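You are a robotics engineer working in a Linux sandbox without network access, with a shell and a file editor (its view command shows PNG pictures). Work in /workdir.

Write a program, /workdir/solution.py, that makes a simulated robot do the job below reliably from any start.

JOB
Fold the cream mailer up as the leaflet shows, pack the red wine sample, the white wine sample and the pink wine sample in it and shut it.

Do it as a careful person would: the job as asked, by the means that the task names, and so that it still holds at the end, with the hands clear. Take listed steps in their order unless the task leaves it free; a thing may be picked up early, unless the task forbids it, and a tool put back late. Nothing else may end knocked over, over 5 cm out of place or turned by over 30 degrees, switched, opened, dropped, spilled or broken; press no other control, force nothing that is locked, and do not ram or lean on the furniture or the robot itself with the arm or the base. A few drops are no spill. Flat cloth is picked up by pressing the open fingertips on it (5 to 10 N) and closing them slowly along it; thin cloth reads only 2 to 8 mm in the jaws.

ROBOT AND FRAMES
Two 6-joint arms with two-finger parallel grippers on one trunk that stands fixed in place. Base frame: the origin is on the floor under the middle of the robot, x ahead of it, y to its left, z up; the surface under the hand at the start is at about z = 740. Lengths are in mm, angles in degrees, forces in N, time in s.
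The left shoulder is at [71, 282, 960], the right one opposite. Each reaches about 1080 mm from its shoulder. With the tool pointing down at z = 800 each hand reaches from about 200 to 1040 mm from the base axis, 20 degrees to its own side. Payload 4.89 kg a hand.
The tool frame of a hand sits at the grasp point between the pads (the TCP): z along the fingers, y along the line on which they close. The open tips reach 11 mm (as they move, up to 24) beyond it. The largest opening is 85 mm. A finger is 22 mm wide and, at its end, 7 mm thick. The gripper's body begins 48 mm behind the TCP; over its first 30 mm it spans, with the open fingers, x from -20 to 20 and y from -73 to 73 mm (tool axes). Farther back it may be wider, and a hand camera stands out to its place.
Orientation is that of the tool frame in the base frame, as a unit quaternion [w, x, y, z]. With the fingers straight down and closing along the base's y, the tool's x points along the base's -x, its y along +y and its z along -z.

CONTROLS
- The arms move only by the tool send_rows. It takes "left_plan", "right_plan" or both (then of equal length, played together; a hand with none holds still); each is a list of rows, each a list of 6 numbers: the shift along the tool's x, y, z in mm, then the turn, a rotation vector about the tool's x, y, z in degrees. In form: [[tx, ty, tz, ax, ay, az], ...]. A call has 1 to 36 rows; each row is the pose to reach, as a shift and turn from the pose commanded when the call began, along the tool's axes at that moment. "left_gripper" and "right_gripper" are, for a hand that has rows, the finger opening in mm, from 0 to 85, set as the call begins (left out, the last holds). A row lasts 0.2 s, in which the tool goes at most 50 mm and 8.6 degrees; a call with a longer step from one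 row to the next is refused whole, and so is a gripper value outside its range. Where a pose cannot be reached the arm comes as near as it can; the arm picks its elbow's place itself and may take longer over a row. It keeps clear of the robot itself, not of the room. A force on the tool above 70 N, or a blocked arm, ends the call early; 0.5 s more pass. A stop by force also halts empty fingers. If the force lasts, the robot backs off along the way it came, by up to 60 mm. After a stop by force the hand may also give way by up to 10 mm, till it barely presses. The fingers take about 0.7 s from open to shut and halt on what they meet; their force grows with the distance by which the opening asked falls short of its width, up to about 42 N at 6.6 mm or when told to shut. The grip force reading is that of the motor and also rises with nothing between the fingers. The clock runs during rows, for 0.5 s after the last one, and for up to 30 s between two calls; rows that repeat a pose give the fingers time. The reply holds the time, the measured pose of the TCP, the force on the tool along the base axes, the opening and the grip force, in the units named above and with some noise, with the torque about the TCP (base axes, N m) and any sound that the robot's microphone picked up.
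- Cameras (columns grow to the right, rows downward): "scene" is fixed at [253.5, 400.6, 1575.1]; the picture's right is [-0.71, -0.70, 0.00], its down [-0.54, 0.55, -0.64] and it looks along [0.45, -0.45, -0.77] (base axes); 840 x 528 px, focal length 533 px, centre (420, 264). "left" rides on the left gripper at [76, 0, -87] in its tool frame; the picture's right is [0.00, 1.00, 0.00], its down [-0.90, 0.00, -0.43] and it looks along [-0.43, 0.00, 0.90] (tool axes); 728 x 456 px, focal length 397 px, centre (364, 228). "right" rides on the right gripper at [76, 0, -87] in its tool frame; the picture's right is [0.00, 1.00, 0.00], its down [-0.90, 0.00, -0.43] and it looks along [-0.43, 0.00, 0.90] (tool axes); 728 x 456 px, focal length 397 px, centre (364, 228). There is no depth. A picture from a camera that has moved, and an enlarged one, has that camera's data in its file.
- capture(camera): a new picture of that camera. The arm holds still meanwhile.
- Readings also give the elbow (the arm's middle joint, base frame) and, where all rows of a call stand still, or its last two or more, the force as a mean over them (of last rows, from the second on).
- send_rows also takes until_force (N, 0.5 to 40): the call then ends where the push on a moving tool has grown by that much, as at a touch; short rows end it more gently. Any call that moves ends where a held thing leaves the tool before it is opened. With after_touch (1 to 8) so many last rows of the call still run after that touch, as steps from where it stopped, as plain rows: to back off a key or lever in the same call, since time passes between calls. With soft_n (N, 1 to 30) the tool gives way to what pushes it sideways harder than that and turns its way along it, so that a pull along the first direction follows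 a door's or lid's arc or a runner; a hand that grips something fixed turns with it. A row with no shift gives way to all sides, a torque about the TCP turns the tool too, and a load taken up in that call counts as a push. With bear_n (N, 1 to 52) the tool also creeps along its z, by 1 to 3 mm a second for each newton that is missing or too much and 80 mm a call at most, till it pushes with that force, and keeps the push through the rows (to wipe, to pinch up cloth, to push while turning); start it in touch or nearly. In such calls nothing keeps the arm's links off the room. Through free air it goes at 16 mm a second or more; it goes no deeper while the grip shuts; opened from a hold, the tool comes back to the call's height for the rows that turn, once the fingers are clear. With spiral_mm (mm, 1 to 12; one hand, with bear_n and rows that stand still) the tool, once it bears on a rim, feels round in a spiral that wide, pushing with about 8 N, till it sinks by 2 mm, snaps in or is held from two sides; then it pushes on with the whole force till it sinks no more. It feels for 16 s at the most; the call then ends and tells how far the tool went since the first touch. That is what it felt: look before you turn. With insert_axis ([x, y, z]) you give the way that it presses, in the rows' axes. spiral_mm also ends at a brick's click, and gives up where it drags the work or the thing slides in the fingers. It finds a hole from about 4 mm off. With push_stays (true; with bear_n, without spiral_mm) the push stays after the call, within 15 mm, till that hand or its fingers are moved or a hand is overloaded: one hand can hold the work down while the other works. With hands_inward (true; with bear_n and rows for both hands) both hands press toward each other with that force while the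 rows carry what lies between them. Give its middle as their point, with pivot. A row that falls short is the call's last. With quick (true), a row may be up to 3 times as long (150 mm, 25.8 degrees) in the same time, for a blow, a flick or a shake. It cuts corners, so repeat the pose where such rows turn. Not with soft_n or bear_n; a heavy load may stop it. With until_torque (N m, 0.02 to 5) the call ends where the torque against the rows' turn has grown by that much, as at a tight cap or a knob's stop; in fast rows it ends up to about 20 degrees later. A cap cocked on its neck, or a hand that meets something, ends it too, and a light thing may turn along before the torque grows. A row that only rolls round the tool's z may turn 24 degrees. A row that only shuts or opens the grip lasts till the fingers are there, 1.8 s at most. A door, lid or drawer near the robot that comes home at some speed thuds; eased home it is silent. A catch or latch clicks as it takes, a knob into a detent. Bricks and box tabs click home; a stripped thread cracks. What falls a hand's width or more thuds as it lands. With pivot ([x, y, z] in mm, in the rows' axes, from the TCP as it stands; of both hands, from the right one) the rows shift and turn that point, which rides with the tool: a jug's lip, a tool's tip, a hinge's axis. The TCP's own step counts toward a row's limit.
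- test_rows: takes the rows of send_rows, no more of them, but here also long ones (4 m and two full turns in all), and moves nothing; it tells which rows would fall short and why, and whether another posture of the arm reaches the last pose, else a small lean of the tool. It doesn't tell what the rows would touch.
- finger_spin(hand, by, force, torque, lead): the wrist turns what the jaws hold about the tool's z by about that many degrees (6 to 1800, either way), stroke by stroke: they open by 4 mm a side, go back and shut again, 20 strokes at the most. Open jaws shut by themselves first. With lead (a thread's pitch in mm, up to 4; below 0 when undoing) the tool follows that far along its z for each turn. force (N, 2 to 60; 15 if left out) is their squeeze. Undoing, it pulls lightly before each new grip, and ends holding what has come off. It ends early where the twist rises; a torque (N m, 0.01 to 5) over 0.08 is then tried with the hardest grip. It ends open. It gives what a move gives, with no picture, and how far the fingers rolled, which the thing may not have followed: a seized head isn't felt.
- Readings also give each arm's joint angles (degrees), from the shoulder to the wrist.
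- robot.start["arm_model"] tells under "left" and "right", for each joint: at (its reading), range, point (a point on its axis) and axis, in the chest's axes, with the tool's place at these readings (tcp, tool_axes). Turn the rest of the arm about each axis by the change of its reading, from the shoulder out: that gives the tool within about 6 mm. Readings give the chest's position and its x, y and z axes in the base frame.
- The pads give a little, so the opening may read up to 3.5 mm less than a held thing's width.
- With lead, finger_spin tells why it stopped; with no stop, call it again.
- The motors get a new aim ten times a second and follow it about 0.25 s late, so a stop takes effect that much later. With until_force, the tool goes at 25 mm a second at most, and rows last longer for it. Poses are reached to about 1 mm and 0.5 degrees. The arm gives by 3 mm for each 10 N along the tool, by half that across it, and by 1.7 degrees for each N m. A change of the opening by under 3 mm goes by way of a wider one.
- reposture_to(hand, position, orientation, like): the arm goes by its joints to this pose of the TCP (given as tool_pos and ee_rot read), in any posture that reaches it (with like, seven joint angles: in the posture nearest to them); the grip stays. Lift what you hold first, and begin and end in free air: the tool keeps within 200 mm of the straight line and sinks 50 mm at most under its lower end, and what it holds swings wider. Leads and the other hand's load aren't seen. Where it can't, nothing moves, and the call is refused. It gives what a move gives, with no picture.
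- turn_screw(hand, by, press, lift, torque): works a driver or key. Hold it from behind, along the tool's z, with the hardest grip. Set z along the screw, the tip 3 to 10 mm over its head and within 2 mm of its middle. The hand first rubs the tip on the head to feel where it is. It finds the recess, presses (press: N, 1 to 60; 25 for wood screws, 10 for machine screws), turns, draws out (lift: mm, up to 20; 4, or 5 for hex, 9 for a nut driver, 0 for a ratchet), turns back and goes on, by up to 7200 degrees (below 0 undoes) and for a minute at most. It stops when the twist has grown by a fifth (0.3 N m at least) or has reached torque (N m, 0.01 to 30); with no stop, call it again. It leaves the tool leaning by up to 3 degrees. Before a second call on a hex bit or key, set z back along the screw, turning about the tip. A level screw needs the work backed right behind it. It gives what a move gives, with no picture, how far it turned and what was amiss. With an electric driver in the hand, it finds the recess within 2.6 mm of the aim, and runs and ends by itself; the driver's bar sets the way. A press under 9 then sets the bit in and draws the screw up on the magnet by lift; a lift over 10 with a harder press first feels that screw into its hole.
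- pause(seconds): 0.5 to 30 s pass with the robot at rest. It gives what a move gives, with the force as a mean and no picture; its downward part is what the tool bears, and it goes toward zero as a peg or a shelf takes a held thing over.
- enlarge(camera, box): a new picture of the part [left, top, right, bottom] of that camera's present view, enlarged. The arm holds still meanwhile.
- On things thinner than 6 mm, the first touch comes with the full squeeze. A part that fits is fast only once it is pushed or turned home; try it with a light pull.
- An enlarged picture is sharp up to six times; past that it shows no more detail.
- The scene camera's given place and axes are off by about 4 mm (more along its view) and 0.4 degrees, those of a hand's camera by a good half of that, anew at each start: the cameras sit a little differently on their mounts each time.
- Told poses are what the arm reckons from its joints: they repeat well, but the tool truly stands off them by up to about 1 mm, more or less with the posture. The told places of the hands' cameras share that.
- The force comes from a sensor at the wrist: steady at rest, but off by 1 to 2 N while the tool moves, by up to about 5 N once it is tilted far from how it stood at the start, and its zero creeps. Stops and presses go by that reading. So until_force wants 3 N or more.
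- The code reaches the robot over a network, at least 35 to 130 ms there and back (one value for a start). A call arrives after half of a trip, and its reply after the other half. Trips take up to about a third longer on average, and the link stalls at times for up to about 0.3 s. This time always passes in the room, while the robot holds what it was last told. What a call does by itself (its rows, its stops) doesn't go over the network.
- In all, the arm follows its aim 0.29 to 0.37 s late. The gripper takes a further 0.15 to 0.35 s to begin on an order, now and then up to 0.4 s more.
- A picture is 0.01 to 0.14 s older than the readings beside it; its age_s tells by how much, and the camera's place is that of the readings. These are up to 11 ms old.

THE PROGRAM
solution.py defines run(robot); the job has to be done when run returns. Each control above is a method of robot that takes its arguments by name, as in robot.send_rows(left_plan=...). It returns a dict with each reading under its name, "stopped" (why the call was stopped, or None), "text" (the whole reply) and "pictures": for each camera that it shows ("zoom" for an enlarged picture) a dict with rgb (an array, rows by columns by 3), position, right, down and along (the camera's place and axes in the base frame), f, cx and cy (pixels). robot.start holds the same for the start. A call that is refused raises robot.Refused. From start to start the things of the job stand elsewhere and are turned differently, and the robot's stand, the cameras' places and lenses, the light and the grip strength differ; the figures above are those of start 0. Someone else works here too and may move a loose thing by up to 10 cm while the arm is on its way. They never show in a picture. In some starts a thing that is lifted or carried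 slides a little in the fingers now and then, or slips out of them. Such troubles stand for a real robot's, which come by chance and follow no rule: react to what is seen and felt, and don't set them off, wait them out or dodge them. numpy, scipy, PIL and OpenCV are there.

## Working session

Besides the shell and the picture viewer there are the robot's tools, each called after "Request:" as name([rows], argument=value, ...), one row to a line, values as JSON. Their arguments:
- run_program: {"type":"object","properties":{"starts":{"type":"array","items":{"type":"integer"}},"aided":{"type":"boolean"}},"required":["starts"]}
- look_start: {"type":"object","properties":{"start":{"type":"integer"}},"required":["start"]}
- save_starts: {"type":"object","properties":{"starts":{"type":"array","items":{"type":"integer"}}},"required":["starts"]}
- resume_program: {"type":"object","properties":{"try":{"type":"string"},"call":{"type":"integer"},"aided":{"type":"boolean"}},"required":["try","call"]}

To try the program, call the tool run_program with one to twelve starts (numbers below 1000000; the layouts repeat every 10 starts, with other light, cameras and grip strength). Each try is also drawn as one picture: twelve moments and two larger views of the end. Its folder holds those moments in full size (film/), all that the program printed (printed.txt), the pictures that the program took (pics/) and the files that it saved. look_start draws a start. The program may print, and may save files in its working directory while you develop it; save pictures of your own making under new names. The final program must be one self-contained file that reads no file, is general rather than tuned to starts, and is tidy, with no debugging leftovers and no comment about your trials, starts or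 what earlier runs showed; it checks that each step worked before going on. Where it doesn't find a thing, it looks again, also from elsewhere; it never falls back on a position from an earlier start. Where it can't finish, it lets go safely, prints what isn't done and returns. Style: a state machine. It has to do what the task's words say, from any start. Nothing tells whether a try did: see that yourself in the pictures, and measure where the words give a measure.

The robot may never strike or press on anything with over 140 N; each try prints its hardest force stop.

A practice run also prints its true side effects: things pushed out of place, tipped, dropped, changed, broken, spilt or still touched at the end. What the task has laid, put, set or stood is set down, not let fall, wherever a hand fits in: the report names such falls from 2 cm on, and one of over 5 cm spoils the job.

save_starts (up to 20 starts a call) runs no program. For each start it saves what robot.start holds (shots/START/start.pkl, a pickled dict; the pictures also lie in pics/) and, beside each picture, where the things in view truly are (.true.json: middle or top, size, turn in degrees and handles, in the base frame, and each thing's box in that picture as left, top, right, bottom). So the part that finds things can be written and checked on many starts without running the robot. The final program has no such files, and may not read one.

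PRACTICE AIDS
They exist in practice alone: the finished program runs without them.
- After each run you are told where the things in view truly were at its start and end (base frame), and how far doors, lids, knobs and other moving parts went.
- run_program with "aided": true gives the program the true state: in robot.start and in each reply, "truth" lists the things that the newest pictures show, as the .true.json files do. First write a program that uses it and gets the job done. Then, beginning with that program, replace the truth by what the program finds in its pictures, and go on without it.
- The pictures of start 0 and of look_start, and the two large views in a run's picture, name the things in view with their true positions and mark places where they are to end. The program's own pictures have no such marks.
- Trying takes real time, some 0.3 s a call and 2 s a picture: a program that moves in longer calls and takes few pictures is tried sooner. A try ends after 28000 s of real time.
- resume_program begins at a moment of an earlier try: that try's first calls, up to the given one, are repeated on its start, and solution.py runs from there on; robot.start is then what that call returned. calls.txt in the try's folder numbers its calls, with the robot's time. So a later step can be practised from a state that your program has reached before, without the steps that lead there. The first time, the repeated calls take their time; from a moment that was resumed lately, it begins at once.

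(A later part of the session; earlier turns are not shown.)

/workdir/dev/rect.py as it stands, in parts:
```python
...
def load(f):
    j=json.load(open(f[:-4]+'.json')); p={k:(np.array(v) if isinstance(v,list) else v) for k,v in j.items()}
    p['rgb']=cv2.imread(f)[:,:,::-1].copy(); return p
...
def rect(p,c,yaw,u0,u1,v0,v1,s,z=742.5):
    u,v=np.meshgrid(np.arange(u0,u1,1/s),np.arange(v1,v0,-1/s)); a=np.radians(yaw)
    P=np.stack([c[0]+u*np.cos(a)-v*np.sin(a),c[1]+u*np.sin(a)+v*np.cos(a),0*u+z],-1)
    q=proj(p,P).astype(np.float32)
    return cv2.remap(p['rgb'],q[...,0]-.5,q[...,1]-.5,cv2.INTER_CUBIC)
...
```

```bash
cd /workdir; python3 - <<'E'
import pickle
s=pickle.load(open('shots/3/start.pkl','rb'))
print(s.keys()); print(s['text'][:3000])
import json
t=json.load(open('shots/3/pics/000_scene.true.json'))
print(json.dumps(t)[:5000])
E
```

```text
dict_keys(['stopped', 'text', 'time_s', 'left_tool_pos', 'left_ee_rot', 'left_force', 'left_moment', 'left_finger_gap', 'left_finger_force', 'left_joint angles', 'left_elbow', 'right_tool_pos', 'right_ee_rot', 'right_force', 'right_moment', 'right_finger_gap', 'right_finger_force', 'right_joint angles', 'right_elbow', 'chest position', 'chest axes', 'pictures', 'arm_model'])
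time_s: 0.0
left_tool_pos: [551.2, 317.6, 997.2]
left_ee_rot: [0.0, 0.0, 1.0, 0.0]
left_force: [0.0, 0.0, 0.0]
left_moment: [0.0, 0.0, 0.0]
left_finger_gap: 85.2
left_finger_force: 0.1
left_joint angles: [-3.7, 2.6, 0.0, 109.1, 111.7, 90.0, -3.7]
left_elbow: [80.1, 413.9, 1385.0]
right_tool_pos: [611.2, -182.4, 1067.3]
right_ee_rot: [0.0, 0.001, 1.0, 0.0]
right_force: [0.0, 0.0, 0.0]
right_moment: [0.0, 0.0, 0.0]
right_finger_gap: 85.2
right_finger_force: 0.2
right_joint angles: [10.4, 13.4, 0.0, 86.0, 99.4, 90.0, 10.5]
right_elbow: [154.9, -395.0, 1373.0]
chest position: [-0.1, 0.0, 959.7]
chest axes: [[1.0, -0.0004, 0.0], [0.0004, 1.0, 0.0], [0.0, 0.0, 1.0]]
{"time_s": 0.0, "things": [{"name": "cream mailer", "centre": [714.0, 83.0, 741.0], "size": [206.0, 117.0, 3.0], "yaw": -84.0, "tilt": 0, "foot_top_z": [740.0, 743.0], "box": [405, 267, 505, 379]}, {"name": "red wine sample", "centre": [801.0, 374.0, 748.0], "size": [46.0, 96.0, 17.0], "yaw": -155.0, "tilt": 0, "foot_top_z": [740.0, 757.0], "box": [297, 418, 338, 493]}, {"name": "cream mailer inside", "top": [718.0, 84.0, 743.0], "size": [162.0, 90.0], "yaw": -84.0}, {"name": "white wine sample", "centre": [1004.0, 289.0, 748.0], "size": [46.0, 96.0, 17.0], "yaw": -152.0, "tilt": 0, "foot_top_z": [740.0, 757.0], "box": [204, 327, 244, 386]}, {"name": "pink wine sample", "centre": [980.0, -104.0, 748.0], "size": [46.0, 96.0, 17.0], "yaw": -32.0, "tilt": 0, "foot_top_z": [740.0, 757.0], "box": [337, 189, 388, 219]}, {"name": "cream mailer left front ear", "centre": [611.0, 198.0, 741.0], "handles": [[613.0, 219.0, 741.0]], "moves": "turns", "axis": [0.99, 0.11, 0.0], "pivot": [612.0, 172.0, 741.0], "now": -0.0, "shut_open": [90.0, 0.0], "box": [479, 378, 526, 418]}, {"name": "cream mailer left inner wall", "centre":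 [691.0, 289.0, 741.0], "handles": [[688.0, 313.0, 741.0]], "moves": "turns", "axis": [0.99, 0.11, 0.0], "pivot": [695.0, 257.0, 741.0], "now": 0.0, "shut_open": [90.0, 0.0], "box": [379, 401, 471, 463]}, {"name": "cream mailer left wall top", "centre": [695.0, 254.0, 741.0], "moves": "turns", "axis": [0.99, 0.11, 0.0], "pivot": [695.0, 250.0, 741.0], "now": 0.0, "shut_open": [90.0, 0.0], "box": [392, 397, 472, 421]}, {"name": "cream mailer left outer wall", "centre": [699.0, 218.0, 741.0], "moves": "turns", "axis": [0.99, 0.11, 0.0], "pivot": [703.0, 186.0, 741.0], "now": -0.0, "shut_open": [90.0, 0.0], "box": [390, 361, 484, 419]}, {"name": "cream mailer right front ear", "centre": [639.0, -52.0, 741.0], "handles": [[645.0, -72.0, 741.0]], "moves": "turns", "axis": [-0.99, -0.11, 0.0], "pivot": [634.0, -26.0, 741.0], "now": -0.0, "shut_open": [90.0, 0.0]}, {"name": "cream mailer right inner wall", "centre": [737.0, -123.0, 741.0], "handles": [[740.0, -147.0, 741.0]], "moves": "turns", "axis": [-0.99, -0.11, 0.0], "pivot": [734.0, -91.0, 741.0], "now": 0.0, "shut_open": [90.0, 0.0], "box": [453, 219, 519, 251]}, {"name": "cream mailer right wall top", "centre": [734.0, -88.0, 741.0], "moves": "turns", "axis": [-0.99, -0.11, 0.0], "pivot": [733.0, -84.0, 741.0], "now": 0.0, "shut_open": [90.0, 0.0], "box": [452, 241, 511, 254]}, {"name": "cream mailer front wall", "centre": [624.0, 73.0, 741.0], "moves": "turns", "axis": [-0.11, 0.99, 0.0], "pivot": [656.0, 77.0, 741.0], "now": 0.0, "shut_open": [90.0, 0.0], "box": [484, 292, 540, 386]}, {"name": "cream mailer left back ear", "centre": [789.0, 218.0, 741.0], "handles": [[783.0, 238.0, 741.0]], "moves": "turns", "axis": [0.99, 0.11, 0.0], "pivot": [794.0, 193.0, 741.0], "now": 0.0, "shut_open": [90.0, 0.0], "box": [360, 350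, 404, 388]}, {"name": "cream mailer right outer wall", "centre": [730.0, -52.0, 741.0], "moves": "turns", "axis": [-0.99, -0.11, 0.0], "pivot": [726.0, -19.0, 741.0], "now": -0.0, "shut_open": [90.0, 0.0], "box": [441, 242, 510, 279]}, {"name": "cream mailer right back ear", "centre": [818.0, -32.0, 741.0], "handles": [[816.0, -53.0, 741.0]], "moves": "turns", "axis": [-0.99, -0.11, 0.0], "pivot": [817.0, -6.0, 741.0], "now": 0.0, "shut_open": [90.0, 0.0], "box": [405, 242, 446, 268]}]}
```

View /workdir/pics/leaf.png

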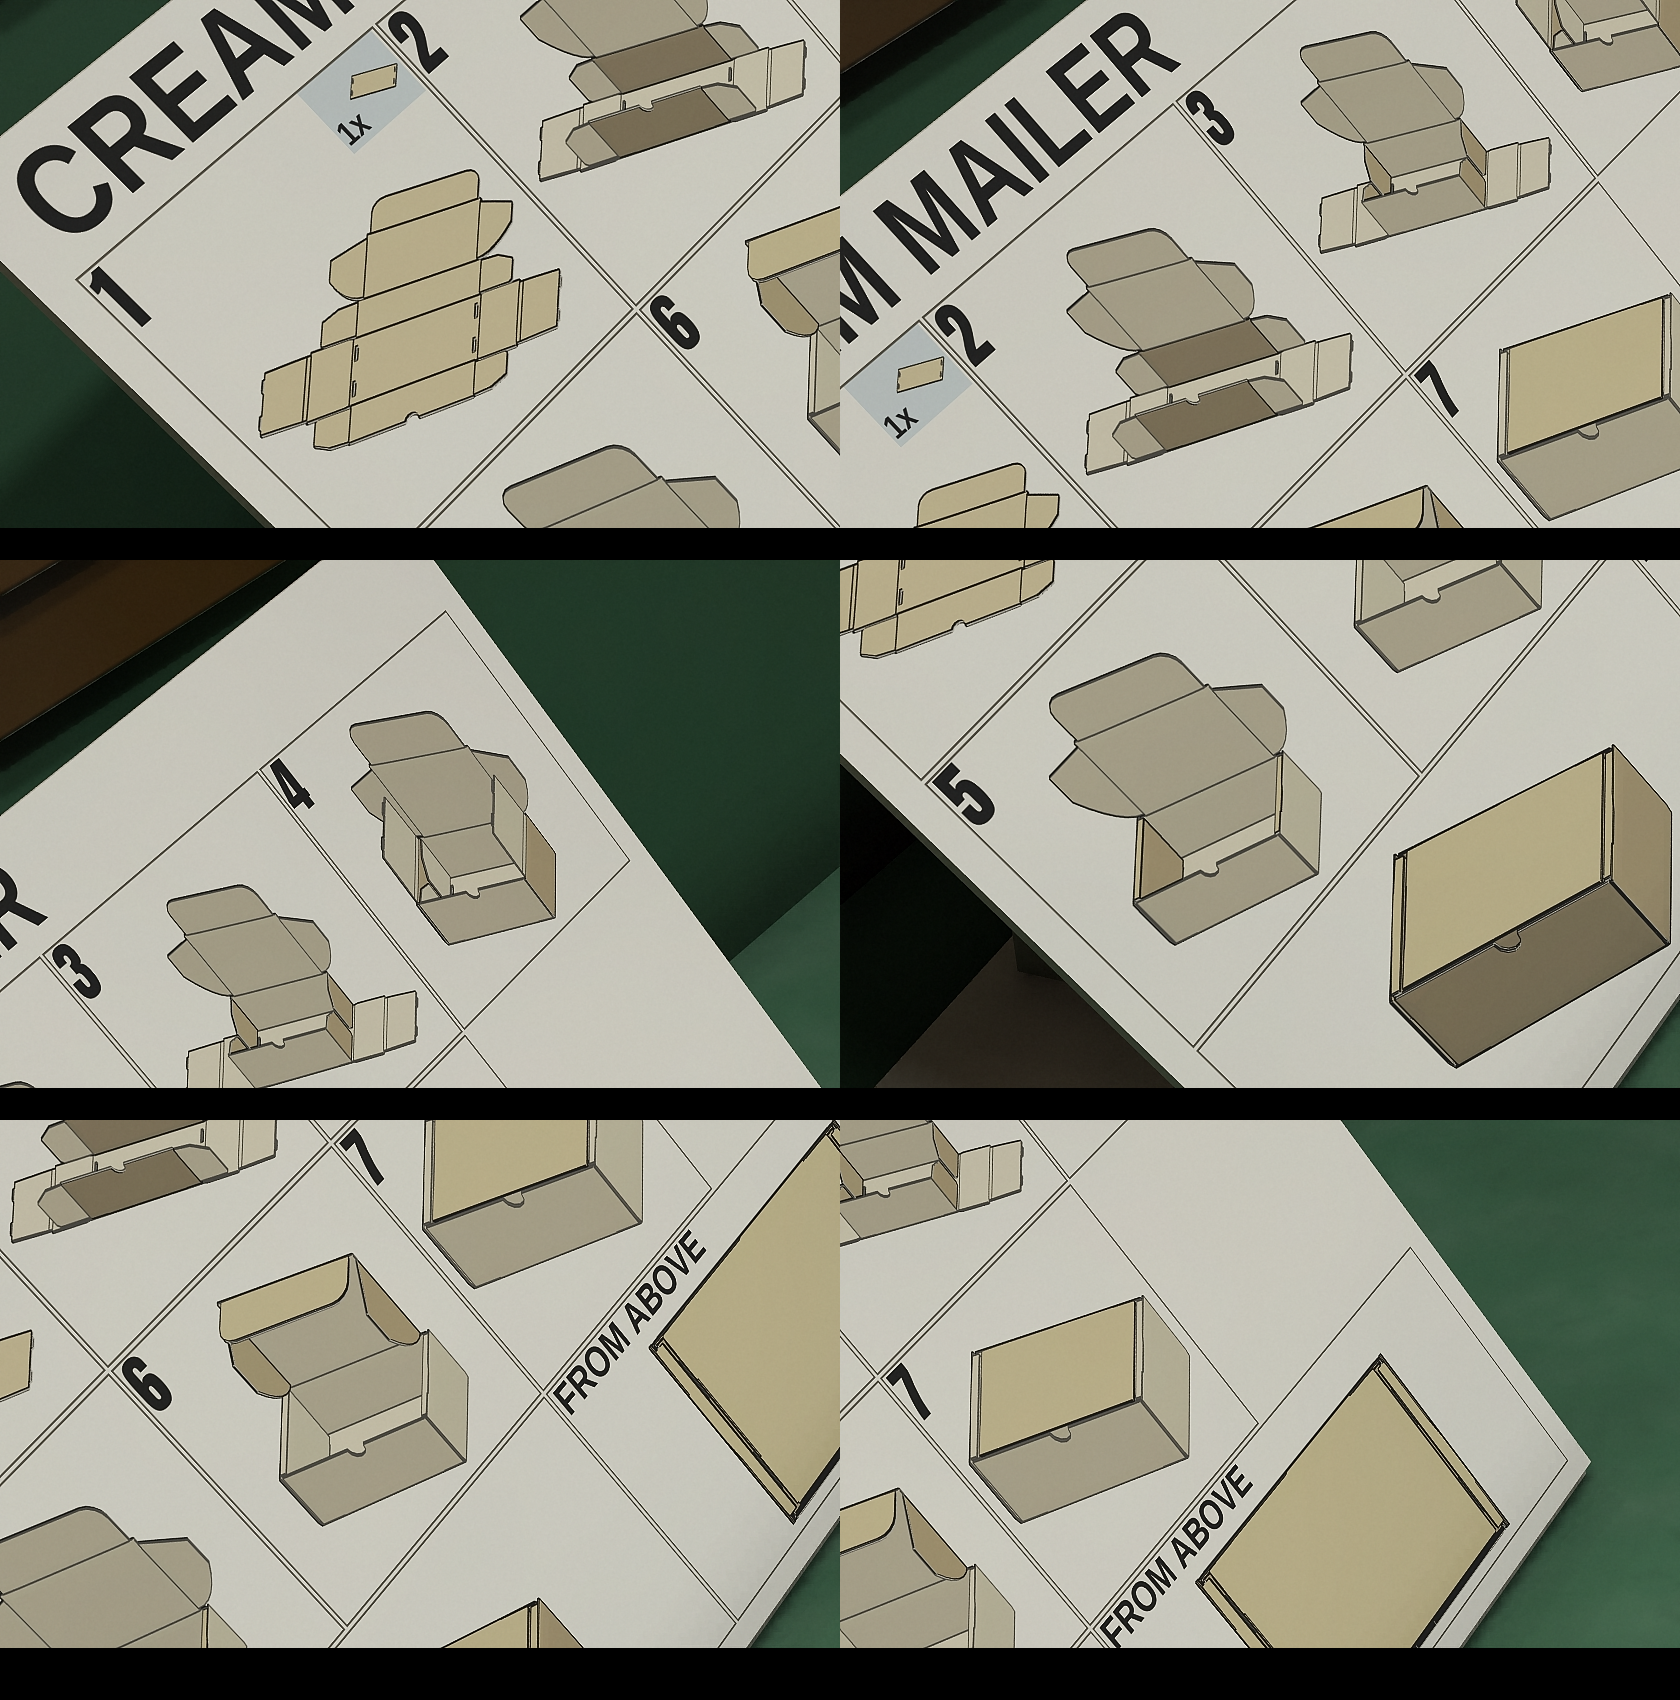

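View /workdir/pics/m.png

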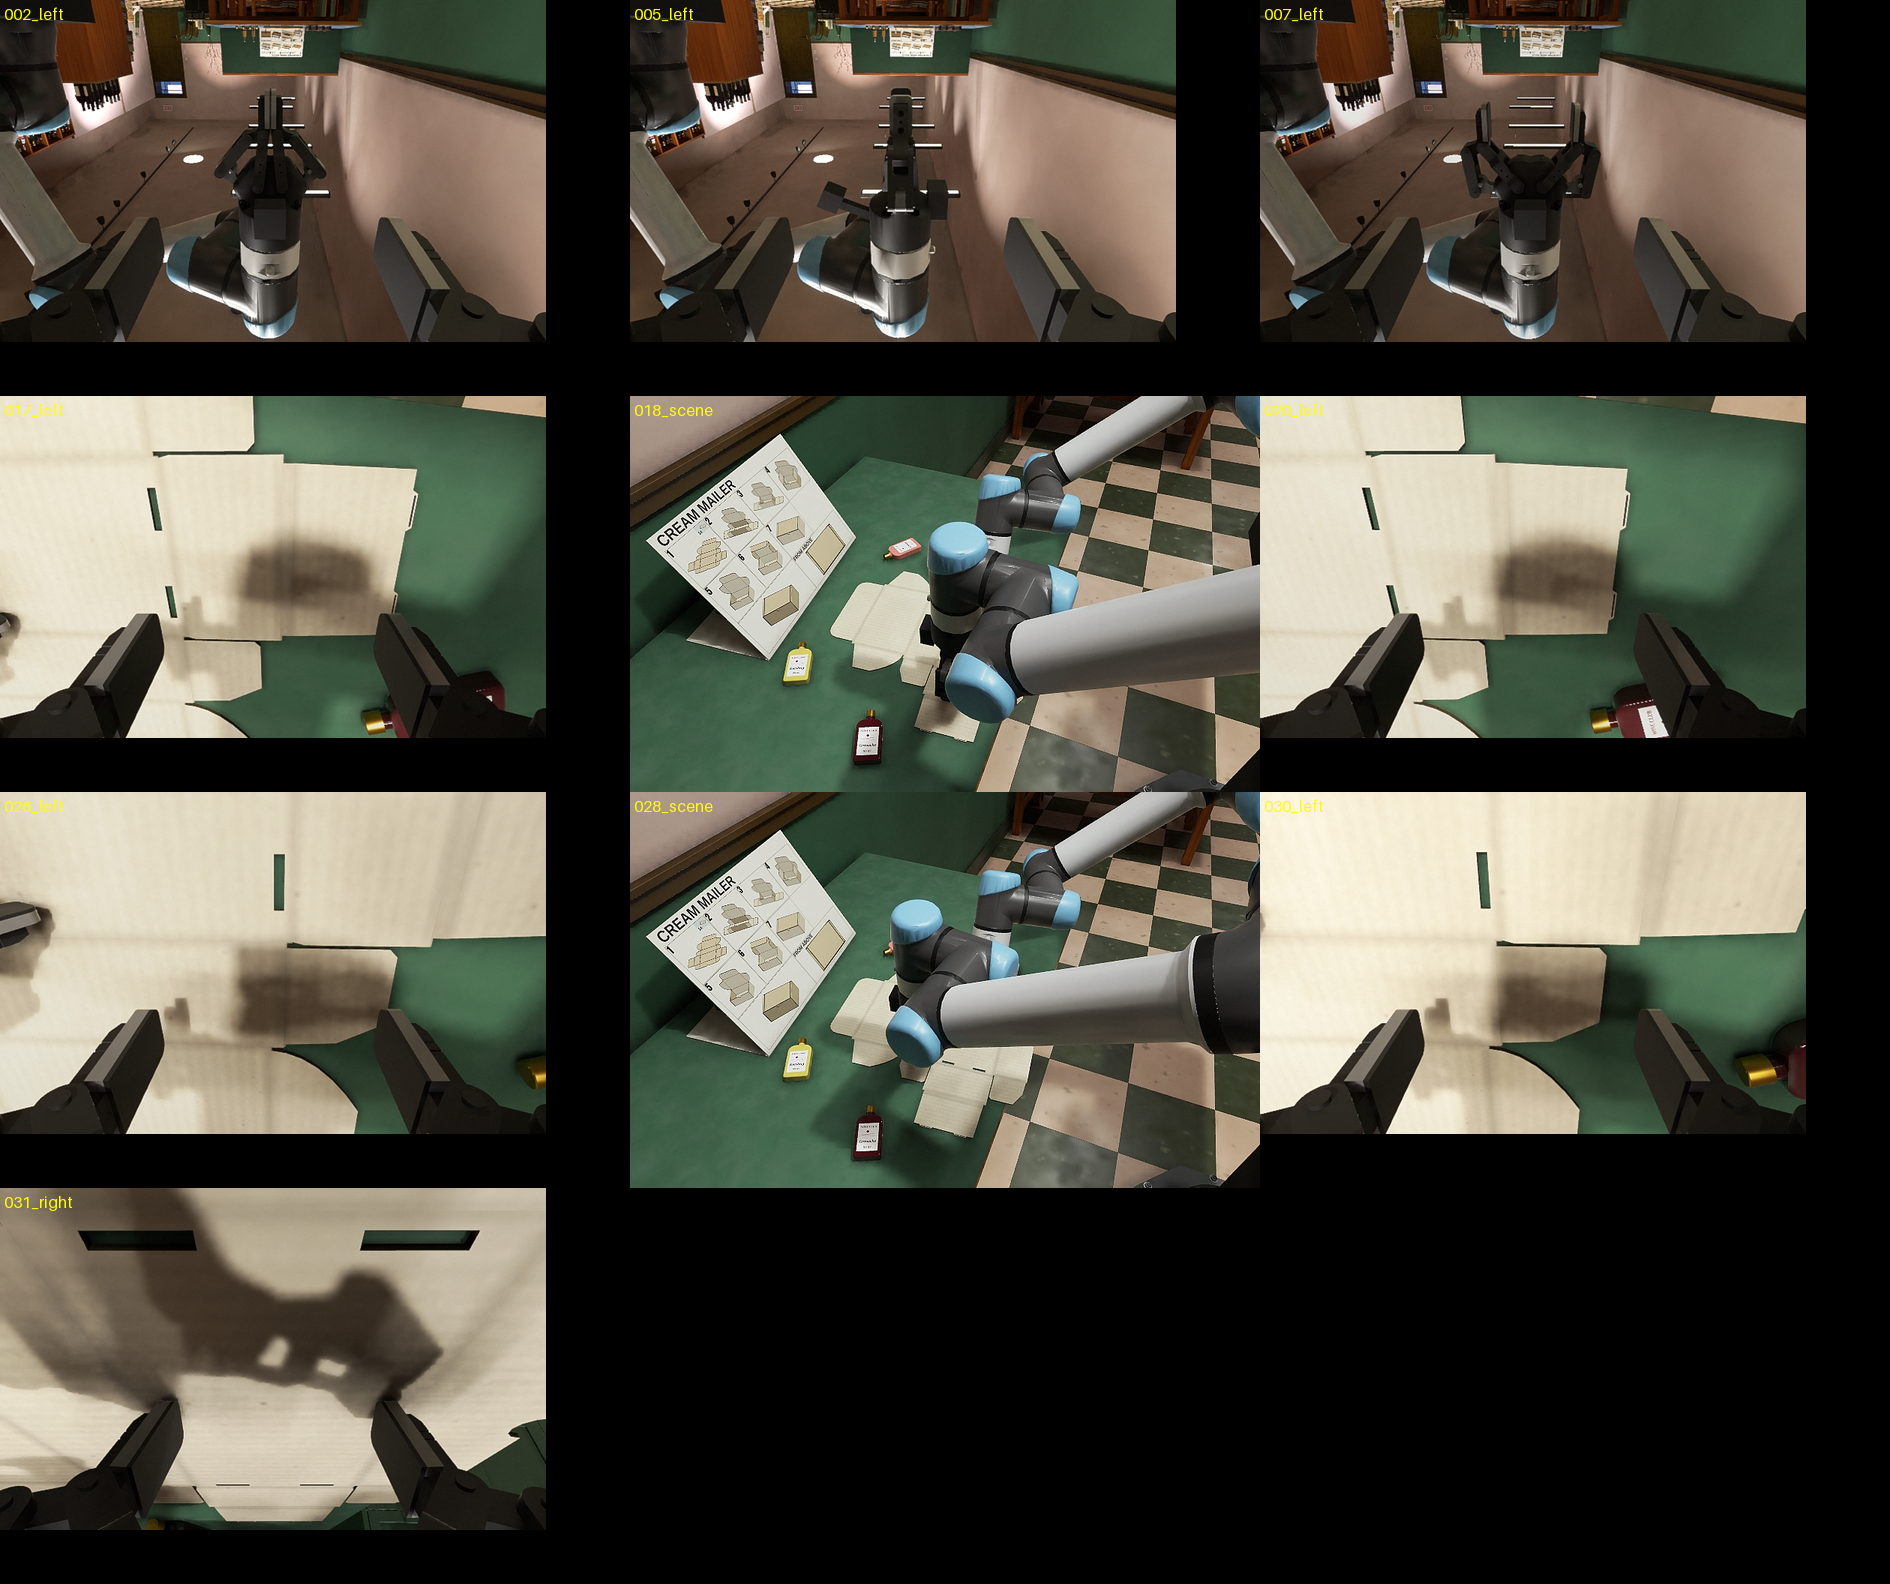

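```bash
cd /workdir; cat dev/rect.py; python3 - <<'E'
import json,glob
for k in range(10):
    T={}
    for f in glob.glob(f'shots/{k}/pics/*.true.json'):
        for t in json.load(open(f))['things']: T[t['name']]=t
    print(k,[(n[:12],t.get('centre'),t.get('size'),t.get('yaw')) for n,t in T.items() if 'size' in t and 'inside' not in n])
E
```

```text
import numpy as np,cv2,json
def load(f):
    j=json.load(open(f[:-4]+'.json')); p={k:(np.array(v) if isinstance(v,list) else v) for k,v in j.items()}
    p['rgb']=cv2.imread(f)[:,:,::-1].copy(); return p
def proj(p,P):
    d=P-p['position']; z=d@p['along']
    return np.stack([p['cx']+p['f']*(d@p['right'])/z,p['cy']+p['f']*(d@p['down'])/z],-1)
def rect(p,c,yaw,u0,u1,v0,v1,s,z=742.5):
    u,v=np.meshgrid(np.arange(u0,u1,1/s),np.arange(v1,v0,-1/s)); a=np.radians(yaw)
    P=np.stack([c[0]+u*np.cos(a)-v*np.sin(a),c[1]+u*np.sin(a)+v*np.cos(a),0*u+z],-1)
    q=proj(p,P).astype(np.float32)
    return cv2.remap(p['rgb'],q[...,0]-.5,q[...,1]-.5,cv2.INTER_CUBIC)
def grid(im,u0,u1,v0,v1,s):
    o=im.copy()
    for u in range(u0,u1,10): cv2.line(o,(int((u-u0)*s),0),(int((u-u0)*s),9999),(255,0,0) if u%50==0 else (0,0,255),1)
    for v in range(v0,v1,10): cv2.line(o,(0,int((v1-v)*s)),(9999,int((v1-v)*s)),(255,0,0) if v%50==0 else (0,0,255),1)
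    o=cv2.addWeighted(im,.65,o,.35,0)
    for u in range(u0,u1,10):
        if u%50==0: cv2.putText(o,str(u),(int((u-u0)*s),14),0,.5,(255,0,255),1)
    for v in range(v0,v1,10):
        if v%50==0: cv2.putText(o,str(v),(0,int((v1-v)*s)),0,.5,(255,0,255),1)
    return o
if __name__=='__main__':
    d='runs/003_start3/pics/'
    a=(-250,20,-140,130,4); A=grid(rect(load(d+'002_left.png'),(714,83),-83.7,*a),*a)
    a=(-160,110,100,310,4); B=grid(rect(load(d+'005_left.png'),(714,83),-83.7,*a),*a)
    cv2.imwrite('pics/m.png',np.vstack([B,A])[:,:,::-1])
0 [('cream mailer', [753.0, -89.0, 741.0], [206.0, 117.0, 3.0], -110.0), ('red wine sam', [688.0, 323.0, 748.0], [46.0, 96.0, 17.0], -172.0), ('white wine s', [891.0, 257.0, 748.0], [46.0, 96.0, 17.0], -151.0), ('pink wine sa', [807.0, -398.0, 748.0], [46.0, 96.0, 17.0], 158.0)]
1 [('cream mailer', [736.0, -152.0, 741.0], [206.0, 117.0, 3.0], -91.0), ('red wine sam', [775.0, 181.0, 748.0], [46.0, 96.0, 17.0], 91.0), ('white wine s', [949.0, 209.0, 748.0], [46.0, 96.0, 17.0], -85.0), ('pink wine sa', [802.0, -473.0, 748.0], [46.0, 96.0, 17.0], -7.0)]
2 [('cream mailer', [756.0, 189.0, 741.0], [206.0, 117.0, 3.0], -65.0), ('red wine sam', [732.0, 491.0, 748.0], [46.0, 96.0, 17.0], 166.0), ('white wine s', [895.0, 527.0, 748.0], [46.0, 96.0, 17.0], -65.0), ('pink wine sa', [846.0, -189.0, 748.0], [46.0, 96.0, 17.0], -47.0)]
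3 [('cream mailer', [714.0, 83.0, 741.0], [206.0, 117.0, 3.0], -84.0), ('red wine sam', [801.0, 374.0, 748.0], [46.0, 96.0, 17.0], -155.0), ('white wine s', [1004.0, 289.0, 748.0], [46.0, 96.0, 17.0], -152.0), ('pink wine sa', [980.0, -104.0, 748.0], [46.0, 96.0, 17.0], -32.0)]
4 [('cream mailer', [766.0, 79.0, 741.0], [206.0, 117.0, 3.0], -130.0), ('red wine sam', [706.0, 307.0, 748.0], [46.0, 96.0, 17.0], -44.0), ('white wine s', [865.0, 364.0, 748.0], [46.0, 96.0, 17.0], 134.0), ('pink wine sa', [812.0, -312.0, 748.0], [46.0, 96.0, 17.0], 143.0)]
5 [('cream mailer', [861.0, -40.0, 741.0], [206.0, 117.0, 3.0], 129.0), ('red wine sam', [803.0, 346.0, 748.0], [46.0, 96.0, 17.0], 163.0), ('white wine s', [1100.0, 302.0, 748.0], [46.0, 96.0, 17.0], 71.0), ('pink wine sa', [822.0, -421.0, 748.0], [46.0, 96.0, 17.0], -74.0)]
6 [('cream mailer', [754.0, 69.0, 741.0], [206.0, 117.0, 3.0], -52.0), ('red wine sam', [709.0, 401.0, 748.0], [46.0, 96.0, 17.0], -114.0), ('white wine s', [888.0, 410.0, 748.0], [46.0, 96.0, 17.0], -69.0), ('pink wine sa', [749.0, -397.0, 748.0], [46.0, 96.0, 17.0], 177.0)]
7 [('cream mailer', [740.0, -12.0, 741.0], [206.0, 117.0, 3.0], -75.0), ('red wine sam', [933.0, 243.0, 748.0], [46.0, 96.0, 17.0], 167.0), ('white wine s', [753.0, 427.0, 748.0], [46.0, 96.0, 17.0], 102.0), ('pink wine sa', [780.0, -322.0, 748.0], [46.0, 96.0, 17.0], -84.0)]
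8 [('cream mailer', [724.0, -12.0, 741.0], [206.0, 117.0, 3.0], -71.0), ('red wine sam', [803.0, 294.0, 748.0], [46.0, 96.0, 17.0], 35.0), ('white wine s', [664.0, 323.0, 748.0], [46.0, 96.0, 17.0], -63.0), ('pink wine sa', [703.0, -400.0, 748.0], [46.0, 96.0, 17.0], 3.0)]
9 [('cream mailer', [836.0, 54.0, 741.0], [206.0, 117.0, 3.0], 55.0), ('red wine sam', [878.0, 386.0, 748.0], [46.0, 96.0, 17.0], 83.0), ('white wine s', [773.0, 548.0, 748.0], [46.0, 96.0, 17.0], 139.0), ('pink wine sa', [780.0, -266.0, 748.0], [46.0, 96.0, 17.0], 85.0)]
```

```bash
cd /workdir; python3 - <<'E'
import sys; sys.path.insert(0,'dev')
from rect import *
ims=[]
for k in range(10):
    p=load(f'shots/{k}/pics/000_scene.png')
    im=rect(p,(0,0),-90,-700,700,500,1400,0.42,z=740)
    for x in range(500,1400,100): cv2.line(im,(0,int((1400-x)*.42)),(30,int((1400-x)*.42)),(255,255,0),1); cv2.putText(im,str(x),(32,int((1400-x)*.42)+4),0,.35,(255,255,0),1)
    cv2.line(im,(294,0),(294,999),(255,0,0),1); cv2.line(im,(0,336),(999,336),(255,0,0),1)
    cv2.putText(im,str(k),(500,30),0,1,(255,255,255),2)
    ims.append(im)
ims+=[ims[0]*0]*2
cv2.imwrite('pics/m.png',np.vstack([np.hstack(ims[i:i+3]) for i in range(0,12,3)])[:,:,::-1])
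E
```

```text
(no output)
```

View /workdir/pics/m.png

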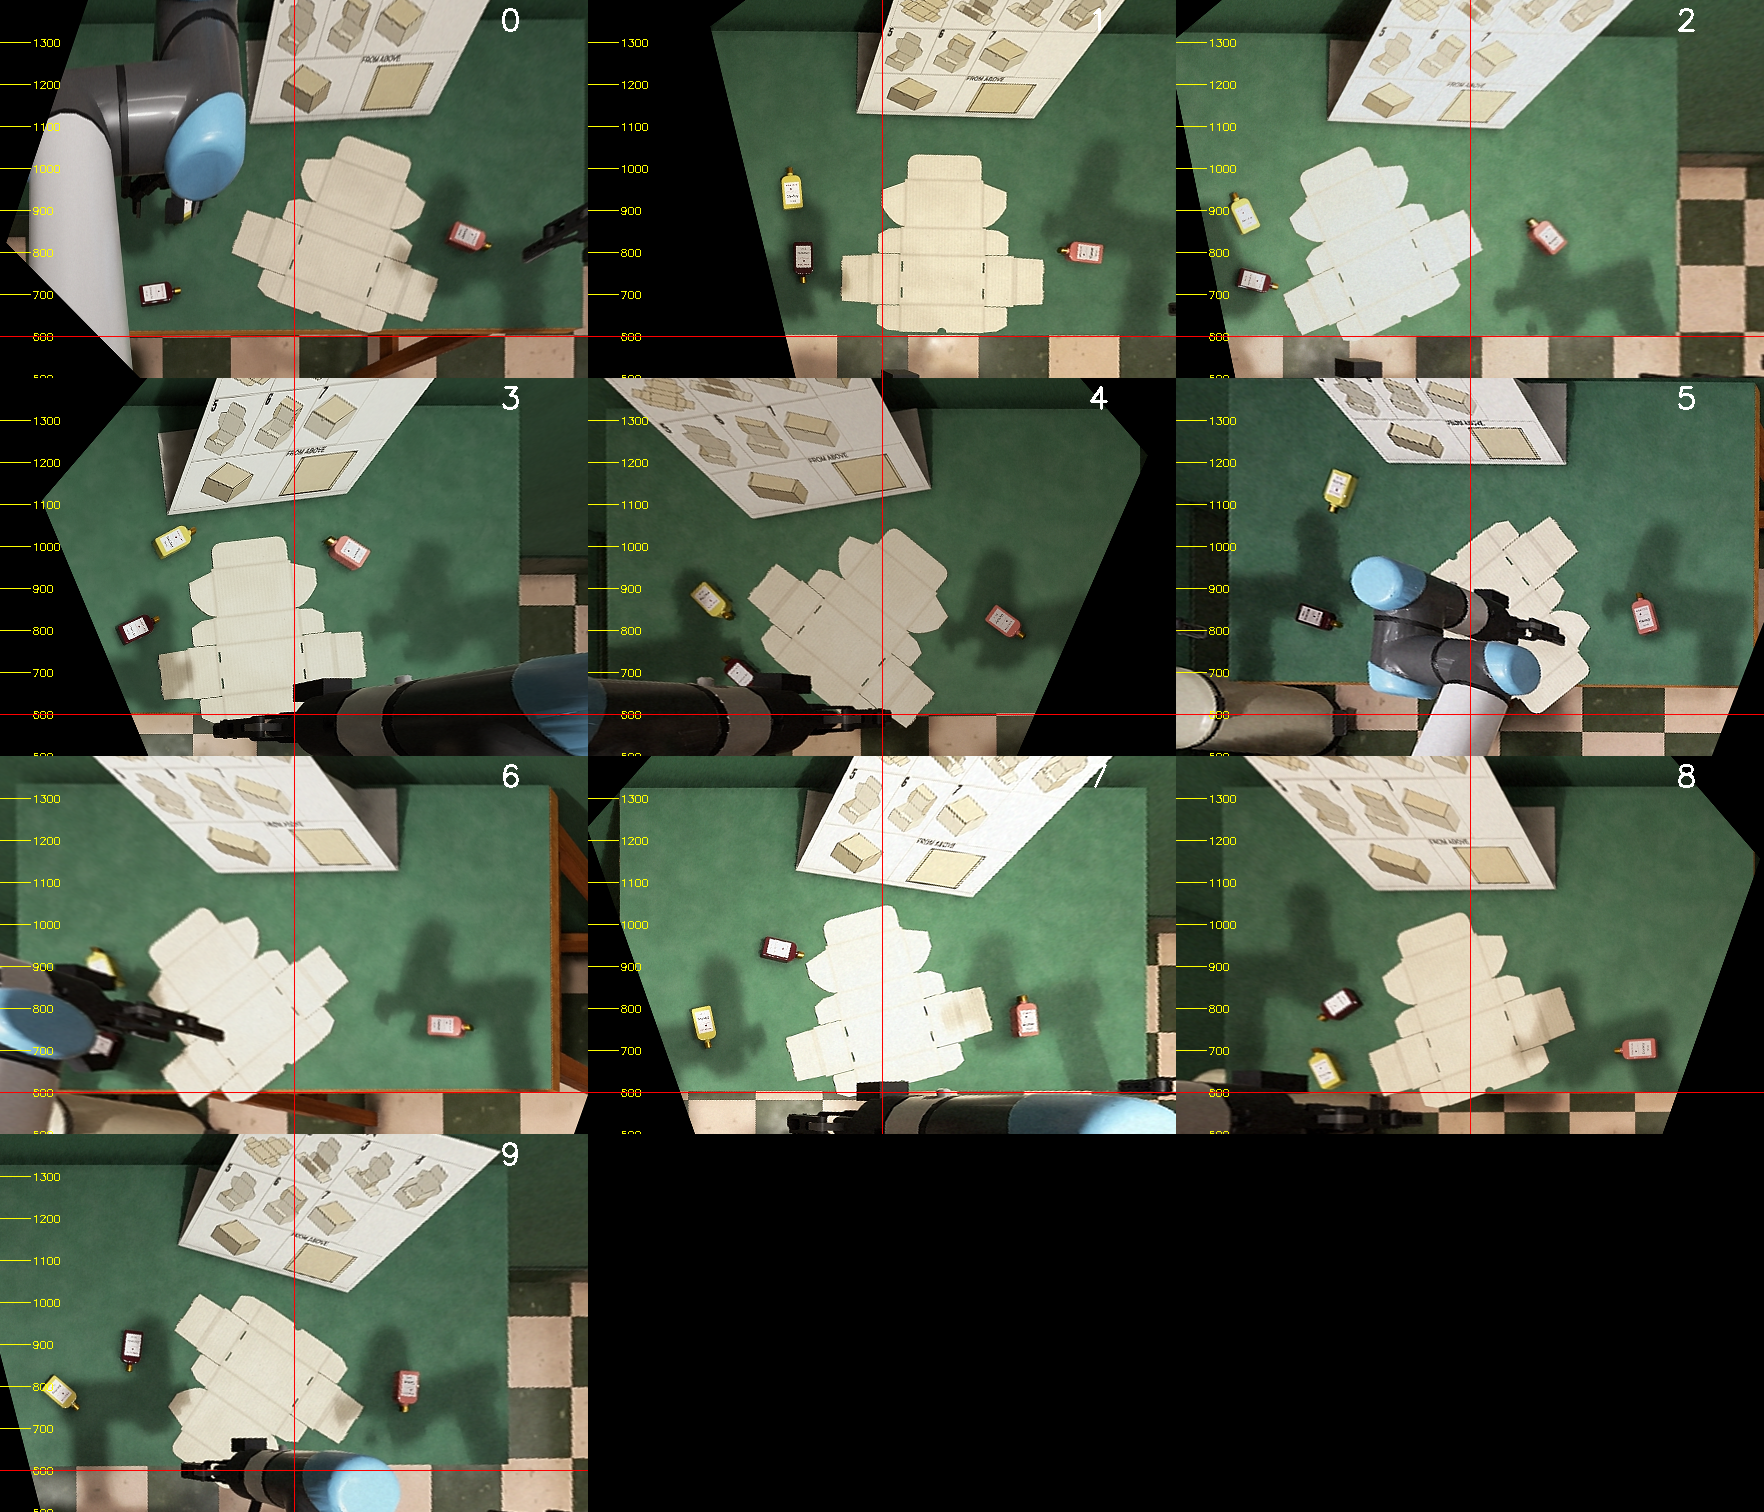

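```bash
cd /workdir; cut -c1-200 runs/010_start3/printed.txt | tail -42; cat dev/e1.py
```

```text
#1 t=2.9 (3)  | l tip[ -39.1 -157.2   42.8] F[-0.7 -0.7 -1.2] g0.0 e[0.1 0.  0.5] | r tip[ 9.6 14.6 79.6] F[0.  0.2 1. ] g0.0 e[-0.4 -0.3 -0.4] 
#2 t=4.2 (4)  | l tip[ -35.5 -117.4  -17.9] F[-0.7 -1.4 -1.6] g0.0 e[-0.4 -0.  -0.2] | r tip[ 9.6 14.9 11.8] F[-0.4 -0.1  0.4] g0.0 e[-0.5 -0.1 -0.2] 
#3 t=6.2 (7)  | l tip[ -35.3 -117.5  -17.5] F[-0.7 -1.2 -1.7] g0.0 e[-0.4 -0.1  0.1] | r tip[ 9.5 15.   6.2] F[-0.8  0.2  2.5] g0.0 e[0. 0. 0.] ['stopped in row 6 (right hand): the force on the tool c
#4 t=8.1 (11)  | l tip[ -35.2 -118.2  -17. ] F[-0.7 -1.  -1.5] g0.0 e[-0.2 -0.8  0.6] | r tip[ 9.8 14.9  4.9] F[ 0.5 -6.6 21.5] g0.0 e[0. 0. 0.] 
#5 t=10.1 (15)  | l tip[ -35.7 -117.6    4.7] F[-0.9 -1.2 -5.7] g0.0 e[-0.7 -0.4  0.1] | r tip[ 9.6 15.2  5.4] F[ 0.1 -5.7 22.2] g0.0 e[-0.1  0.3  0.5] 
#7 (17) LOOK held 15 bw=1 fw=14 lbe=0 lfe=0 low=0 lid=-0 rbe=0 rfe=0 riw=-0 row=0 rwt=-0 ([715.0, 83.0, 742.0], -84.0, 1)
#8 t=12.0 (20)  | l tip[ -35.  -117.9  -17.2] F[-0.9 -1.2 -1.4] g0.0 e[ 0.  -0.6  0.4] | r tip[ 9.6 15.4  4.9] F[-0.  -4.8 21. ] g0.0 e[-0.1  0.5  0. ] 
#9 (21) LOOK released to -8 bw=0 fw=1 lbe=0 lfe=0 low=0 lid=0 rbe=0 rfe=0 riw=-0 row=0 rwt=-0 ([715.0, 83.0, 741.0], -84.0, 0)
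#10 t=14.6 (25)  | l tip[ -35.6 -113.5   17.9] F[-2.4 -3.  -5.8] g0.0 e[-0.6 -0.8 -0.4] | r tip[ 9.5 16.2  5.7] F[-0.1 -3.1 21.6] g0.0 e[-0.2  1.2  0.8] 
#12 (28) LOOK held 30 bw=2 fw=25 lbe=0 lfe=0 low=0 lid=0 rbe=0 rfe=0 riw=-0 row=0 rwt=-0 ([716.0, 84.0, 743.0], -84.0, 2)
#13 t=16.6 (31)  | l tip[ -35.1 -117.8  -17.1] F[-0.7 -1.  -1.5] g0.0 e[-0.2 -0.3  0.6] | r tip[ 9.6 16.3  4.7] F[ 1.3 -3.8 22.6] g0.0 e[-0.2  1.3 -0.1] 
#14 (32) LOOK released to -8 bw=0 fw=9 lbe=0 lfe=0 low=0 lid=-0 rbe=0 rfe=0 riw=-0 row=0 rwt=-0 ([716.0, 84.0, 741.0], -84.0, 0)
#15 t=19.6 (38)  | l tip[-36.2 -95.5  39.5] F[ 0.  -3.4 -4.8] g0.0 e[-0.3 -1.3 -0. ] | r tip[ 9.2 17.2  4.7] F[ 0.5 -1.6 21.7] g0.0 e[-0.5  2.2 -0.1] 
#17 (40) LOOK held 60 bw=0 fw=56 lbe=0 lfe=0 low=0 lwt=-0 lid=0 rbe=0 rfe=0 row=0 rwt=-0 ([717.0, 84.0, 742.0], -84.0, 0)
#18 t=22.1 (43)  | l tip[ -35.6 -118.3  -17.3] F[-0.5 -1.2 -1.6] g0.0 e[-0.6 -0.9  0.3] | r tip[ 9.2 17.2  4.7] F[ 0.5 -1.  22.1] g0.0 e[-0.5  2.2 -0.1] 
#19 (44) LOOK released to -8 bw=0 fw=27 lbe=0 lfe=-0 low=0 lid=0 rbe=0 rfe=0 riw=-0 row=0 rwt=-0 ([717.0, 84.0, 741.0], -84.0, 0)
#20 t=25.6 (50)  | l tip[-36.4 -69.7  48.8] F[ 0.5 -4.8 -1.9] g0.0 e[ 0.1 -2.2  0.2] | r tip[ 9.1 17.4  4.7] F[ 0.2 -0.4 21.8] g0.0 e[-0.6  2.3 -0.1] 
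#22 (53) LOOK held 90 bw=0 fw=85 lbe=0 lfe=-0 low=0 lwt=-0 lid=0 rbe=0 rfe=0 row=0 rwt=-0 ([717.0, 84.0, 741.0], -84.0, 0)
#23 t=28.1 (57)  | l tip[ -35.1 -117.6    5.5] F[-0.9 -0.8 -1.6] g0.0 e[-0.1 -0.3  0.9] | r tip[ 9.1 17.4  4.7] F[ 0.4 -0.2 22.1] g0.0 e[-0.6  2.3 -0.1] 
#24 (58) LOOK released to 15 bw=0 fw=43 lbe=0 lfe=-0 low=0 lid=0 rbe=0 rfe=0 riw=-0 row=0 rwt=-0 ([717.0, 84.0, 741.0], -84.0, 0)
#25 t=31.4 (64)  | l tip[-36.7 -50.8  47. ] F[ 0.3 -4.3 -0.5] g0.0 e[ 0.  -1.5  0.5] | r tip[ 9.1 17.4  4.7] F[ 0.4 -0.1 22.1] g0.0 e[-0.6  2.3 -0.1] 
#27 (67) LOOK held 110 bw=0 fw=105 lbe=0 lfe=-0 low=0 lwt=-0 lid=0 rbe=0 rfe=0 row=0 rwt=-0 ([717.0, 84.0, 741.0], -84.0, 0)
#28 t=34.7 (72)  | l tip[ -35.5 -110.    22.4] F[-0.5 -1.1 -1.2] g0.0 e[-0.4  0.4 -0.2] | r tip[ 9.2 17.5  4.7] F[ 0.2 -0.  22.4] g0.0 e[-0.6  2.4 -0.1] 
#29 (73) LOOK released to 35 bw=0 fw=54 lbe=0 lfe=-0 low=0 lid=0 rbe=0 rfe=0 riw=-0 row=0 rwt=-0 ([717.0, 84.0, 741.0], -84.0, 0)
#30 t=38.0 (78)  | l tip[-37.2 -33.7  37.9] F[-0.3 -4.7  0.1] g0.0 e[ 0.  -0.8 -0.2] | r tip[ 9.1 17.5  4.7] F[ 0.1  0.1 22. ] g0.0 e[-0.7  2.4 -0.1] 
#32 (81) LOOK held 130 bw=0 fw=127 lbe=0 lfe=-0 low=0 lwt=-0 lid=0 rbe=0 rfe=0 row=0 rwt=-0 ([717.0, 84.0, 741.0], -84.0, 0)
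#33 t=40.5 (85)  | l tip[-36.4 -98.2  37.5] F[-0.8 -0.4 -1.2] g0.0 e[-0.6 -0.3  0.6] | r tip[ 9.1 17.5  4.7] F[ 0.2 -0.1 22.4] g0.0 e[-0.7  2.4 -0.1] 
#34 (86) LOOK released to 55 bw=0 fw=67 lbe=0 lfe=-0 low=0 lid=0 rbe=0 rfe=0 riw=-0 row=0 rwt=-0 ([717.0, 84.0, 741.0], -84.0, 0)
#35 t=43.8 (91)  | l tip[-37.6 -22.2  28.5] F[ 0.3 -6.9  7.3] g0.0 e[-0.  -1.7  3.8] | r tip[ 9.3 17.8  4.7] F[-0.6  1.4 21. ] g0.0 e[-0.4  2.7 -0.1] 
#37 (94) LOOK held 150 bw=0 fw=143 lbe=0 lfe=-16 low=0 lwt=-0 lid=-0 rbe=0 rfe=-16 row=1 rwt=-0 ([718.0, 85.0, 741.0], -85.0, 0)
#38 t=46.2 (98)  | l tip[-36.3 -81.3  46.7] F[-1.3 -0.7 -0.9] g0.0 e[0.  0.  0.8] | r tip[ 9.3 17.8  4.6] F[-1.3  2.3 20.6] g0.0 e[-0.4  2.7 -0.2] 
#39 (99) LOOK released to 75 bw=0 fw=77 lbe=0 lfe=-3 low=0 lwt=-0 lid=-0 rbe=0 rfe=-3 row=1 rwt=-0 ([718.0, 85.0, 741.0], -85.0, 0)
#40 t=48.1 (101)  | l tip[ -35.  -112.4   18.7] F[-1.  -0.9 -1.4] g0.0 e[-0.1  0.2  0.3] | r tip[ 9.3 17.8  4.6] F[-1.2  2.2 21.3] g0.0 e[-0.4  2.7 -0.2] 
#41 (103) LOOK  bw=0 fw=77 lbe=0 lfe=-3 low=0 lid=-0 rbe=0 rfe=-3 riw=-0 row=1 rwt=-0 ([718.0, 85.0, 741.0], -85.0, 0)
#43 (119) LOOK  bw=0 fw=77 lbe=0 lfe=-3 low=0 lid=-0 rbe=0 rfe=-3 riw=-0 row=1 rwt=-0 ([718.0, 85.0, 741.0], -85.0, 0)
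def run(robot):
    b=Bot(robot); b.B=b.box()
    b.play({'right':T([600,-300,1000],frame(-Z,-X)),'left':b.tip([-80,-30,150],-Z,-Y)},{'left':85,'right':0})
    b.look('left')
    b.go('left',b.tip([-80,160,150],-Z,-Y)); b.look('left')
    b.go('left',b.tip([-170,20,70],-Z,-Y)); b.look('left')
    # look at the right gripper with the left camera
    b.play({'left':T([600,250,900],frame([0,-1,-0.45],Z)),'right':T([600,-60,900],frame(-Z,-X))})
    b.look('left')
    b.go('right',T([600,-60,900],frame(-Z,-Y))); b.look('left')
    b.go('right',T([600,-60,900],frame(-Z,-Y)),g=85,hold=4); b.look('left')
    b.go('right',T([600,-60,900],frame(-Z,-Y)),g=46,hold=4); b.look('left')
    b.play({'left':b.tip([-270,0,60],-Z,-Y),'right':b.tip([60,0,60],[-0.5,0,-1],-Y)},{'left':0,'right':0})
    b.go('left',b.tip([-270,0,10],-Z,-Y))
    b.go('left',b.tip([-270,0,-10],-Z,-Y),v=1,until_force=4)
    b.go('left',b.cmd['left'],hold=3)
    for k in range(4): b.go('left',b.shifted('left',[0,0,0.5]),hold=3)
    b.go('right',b.tip([60,0,15],[-0.5,0,-1],-Y))
    b.go('right',b.tip([60,0,-10],[-0.5,0,-1],-Y),v=1,until_force=10)
    b.go('right',b.cmd['right'],hold=3)
    b.look('left','right')
    print(b.r['text'])
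```

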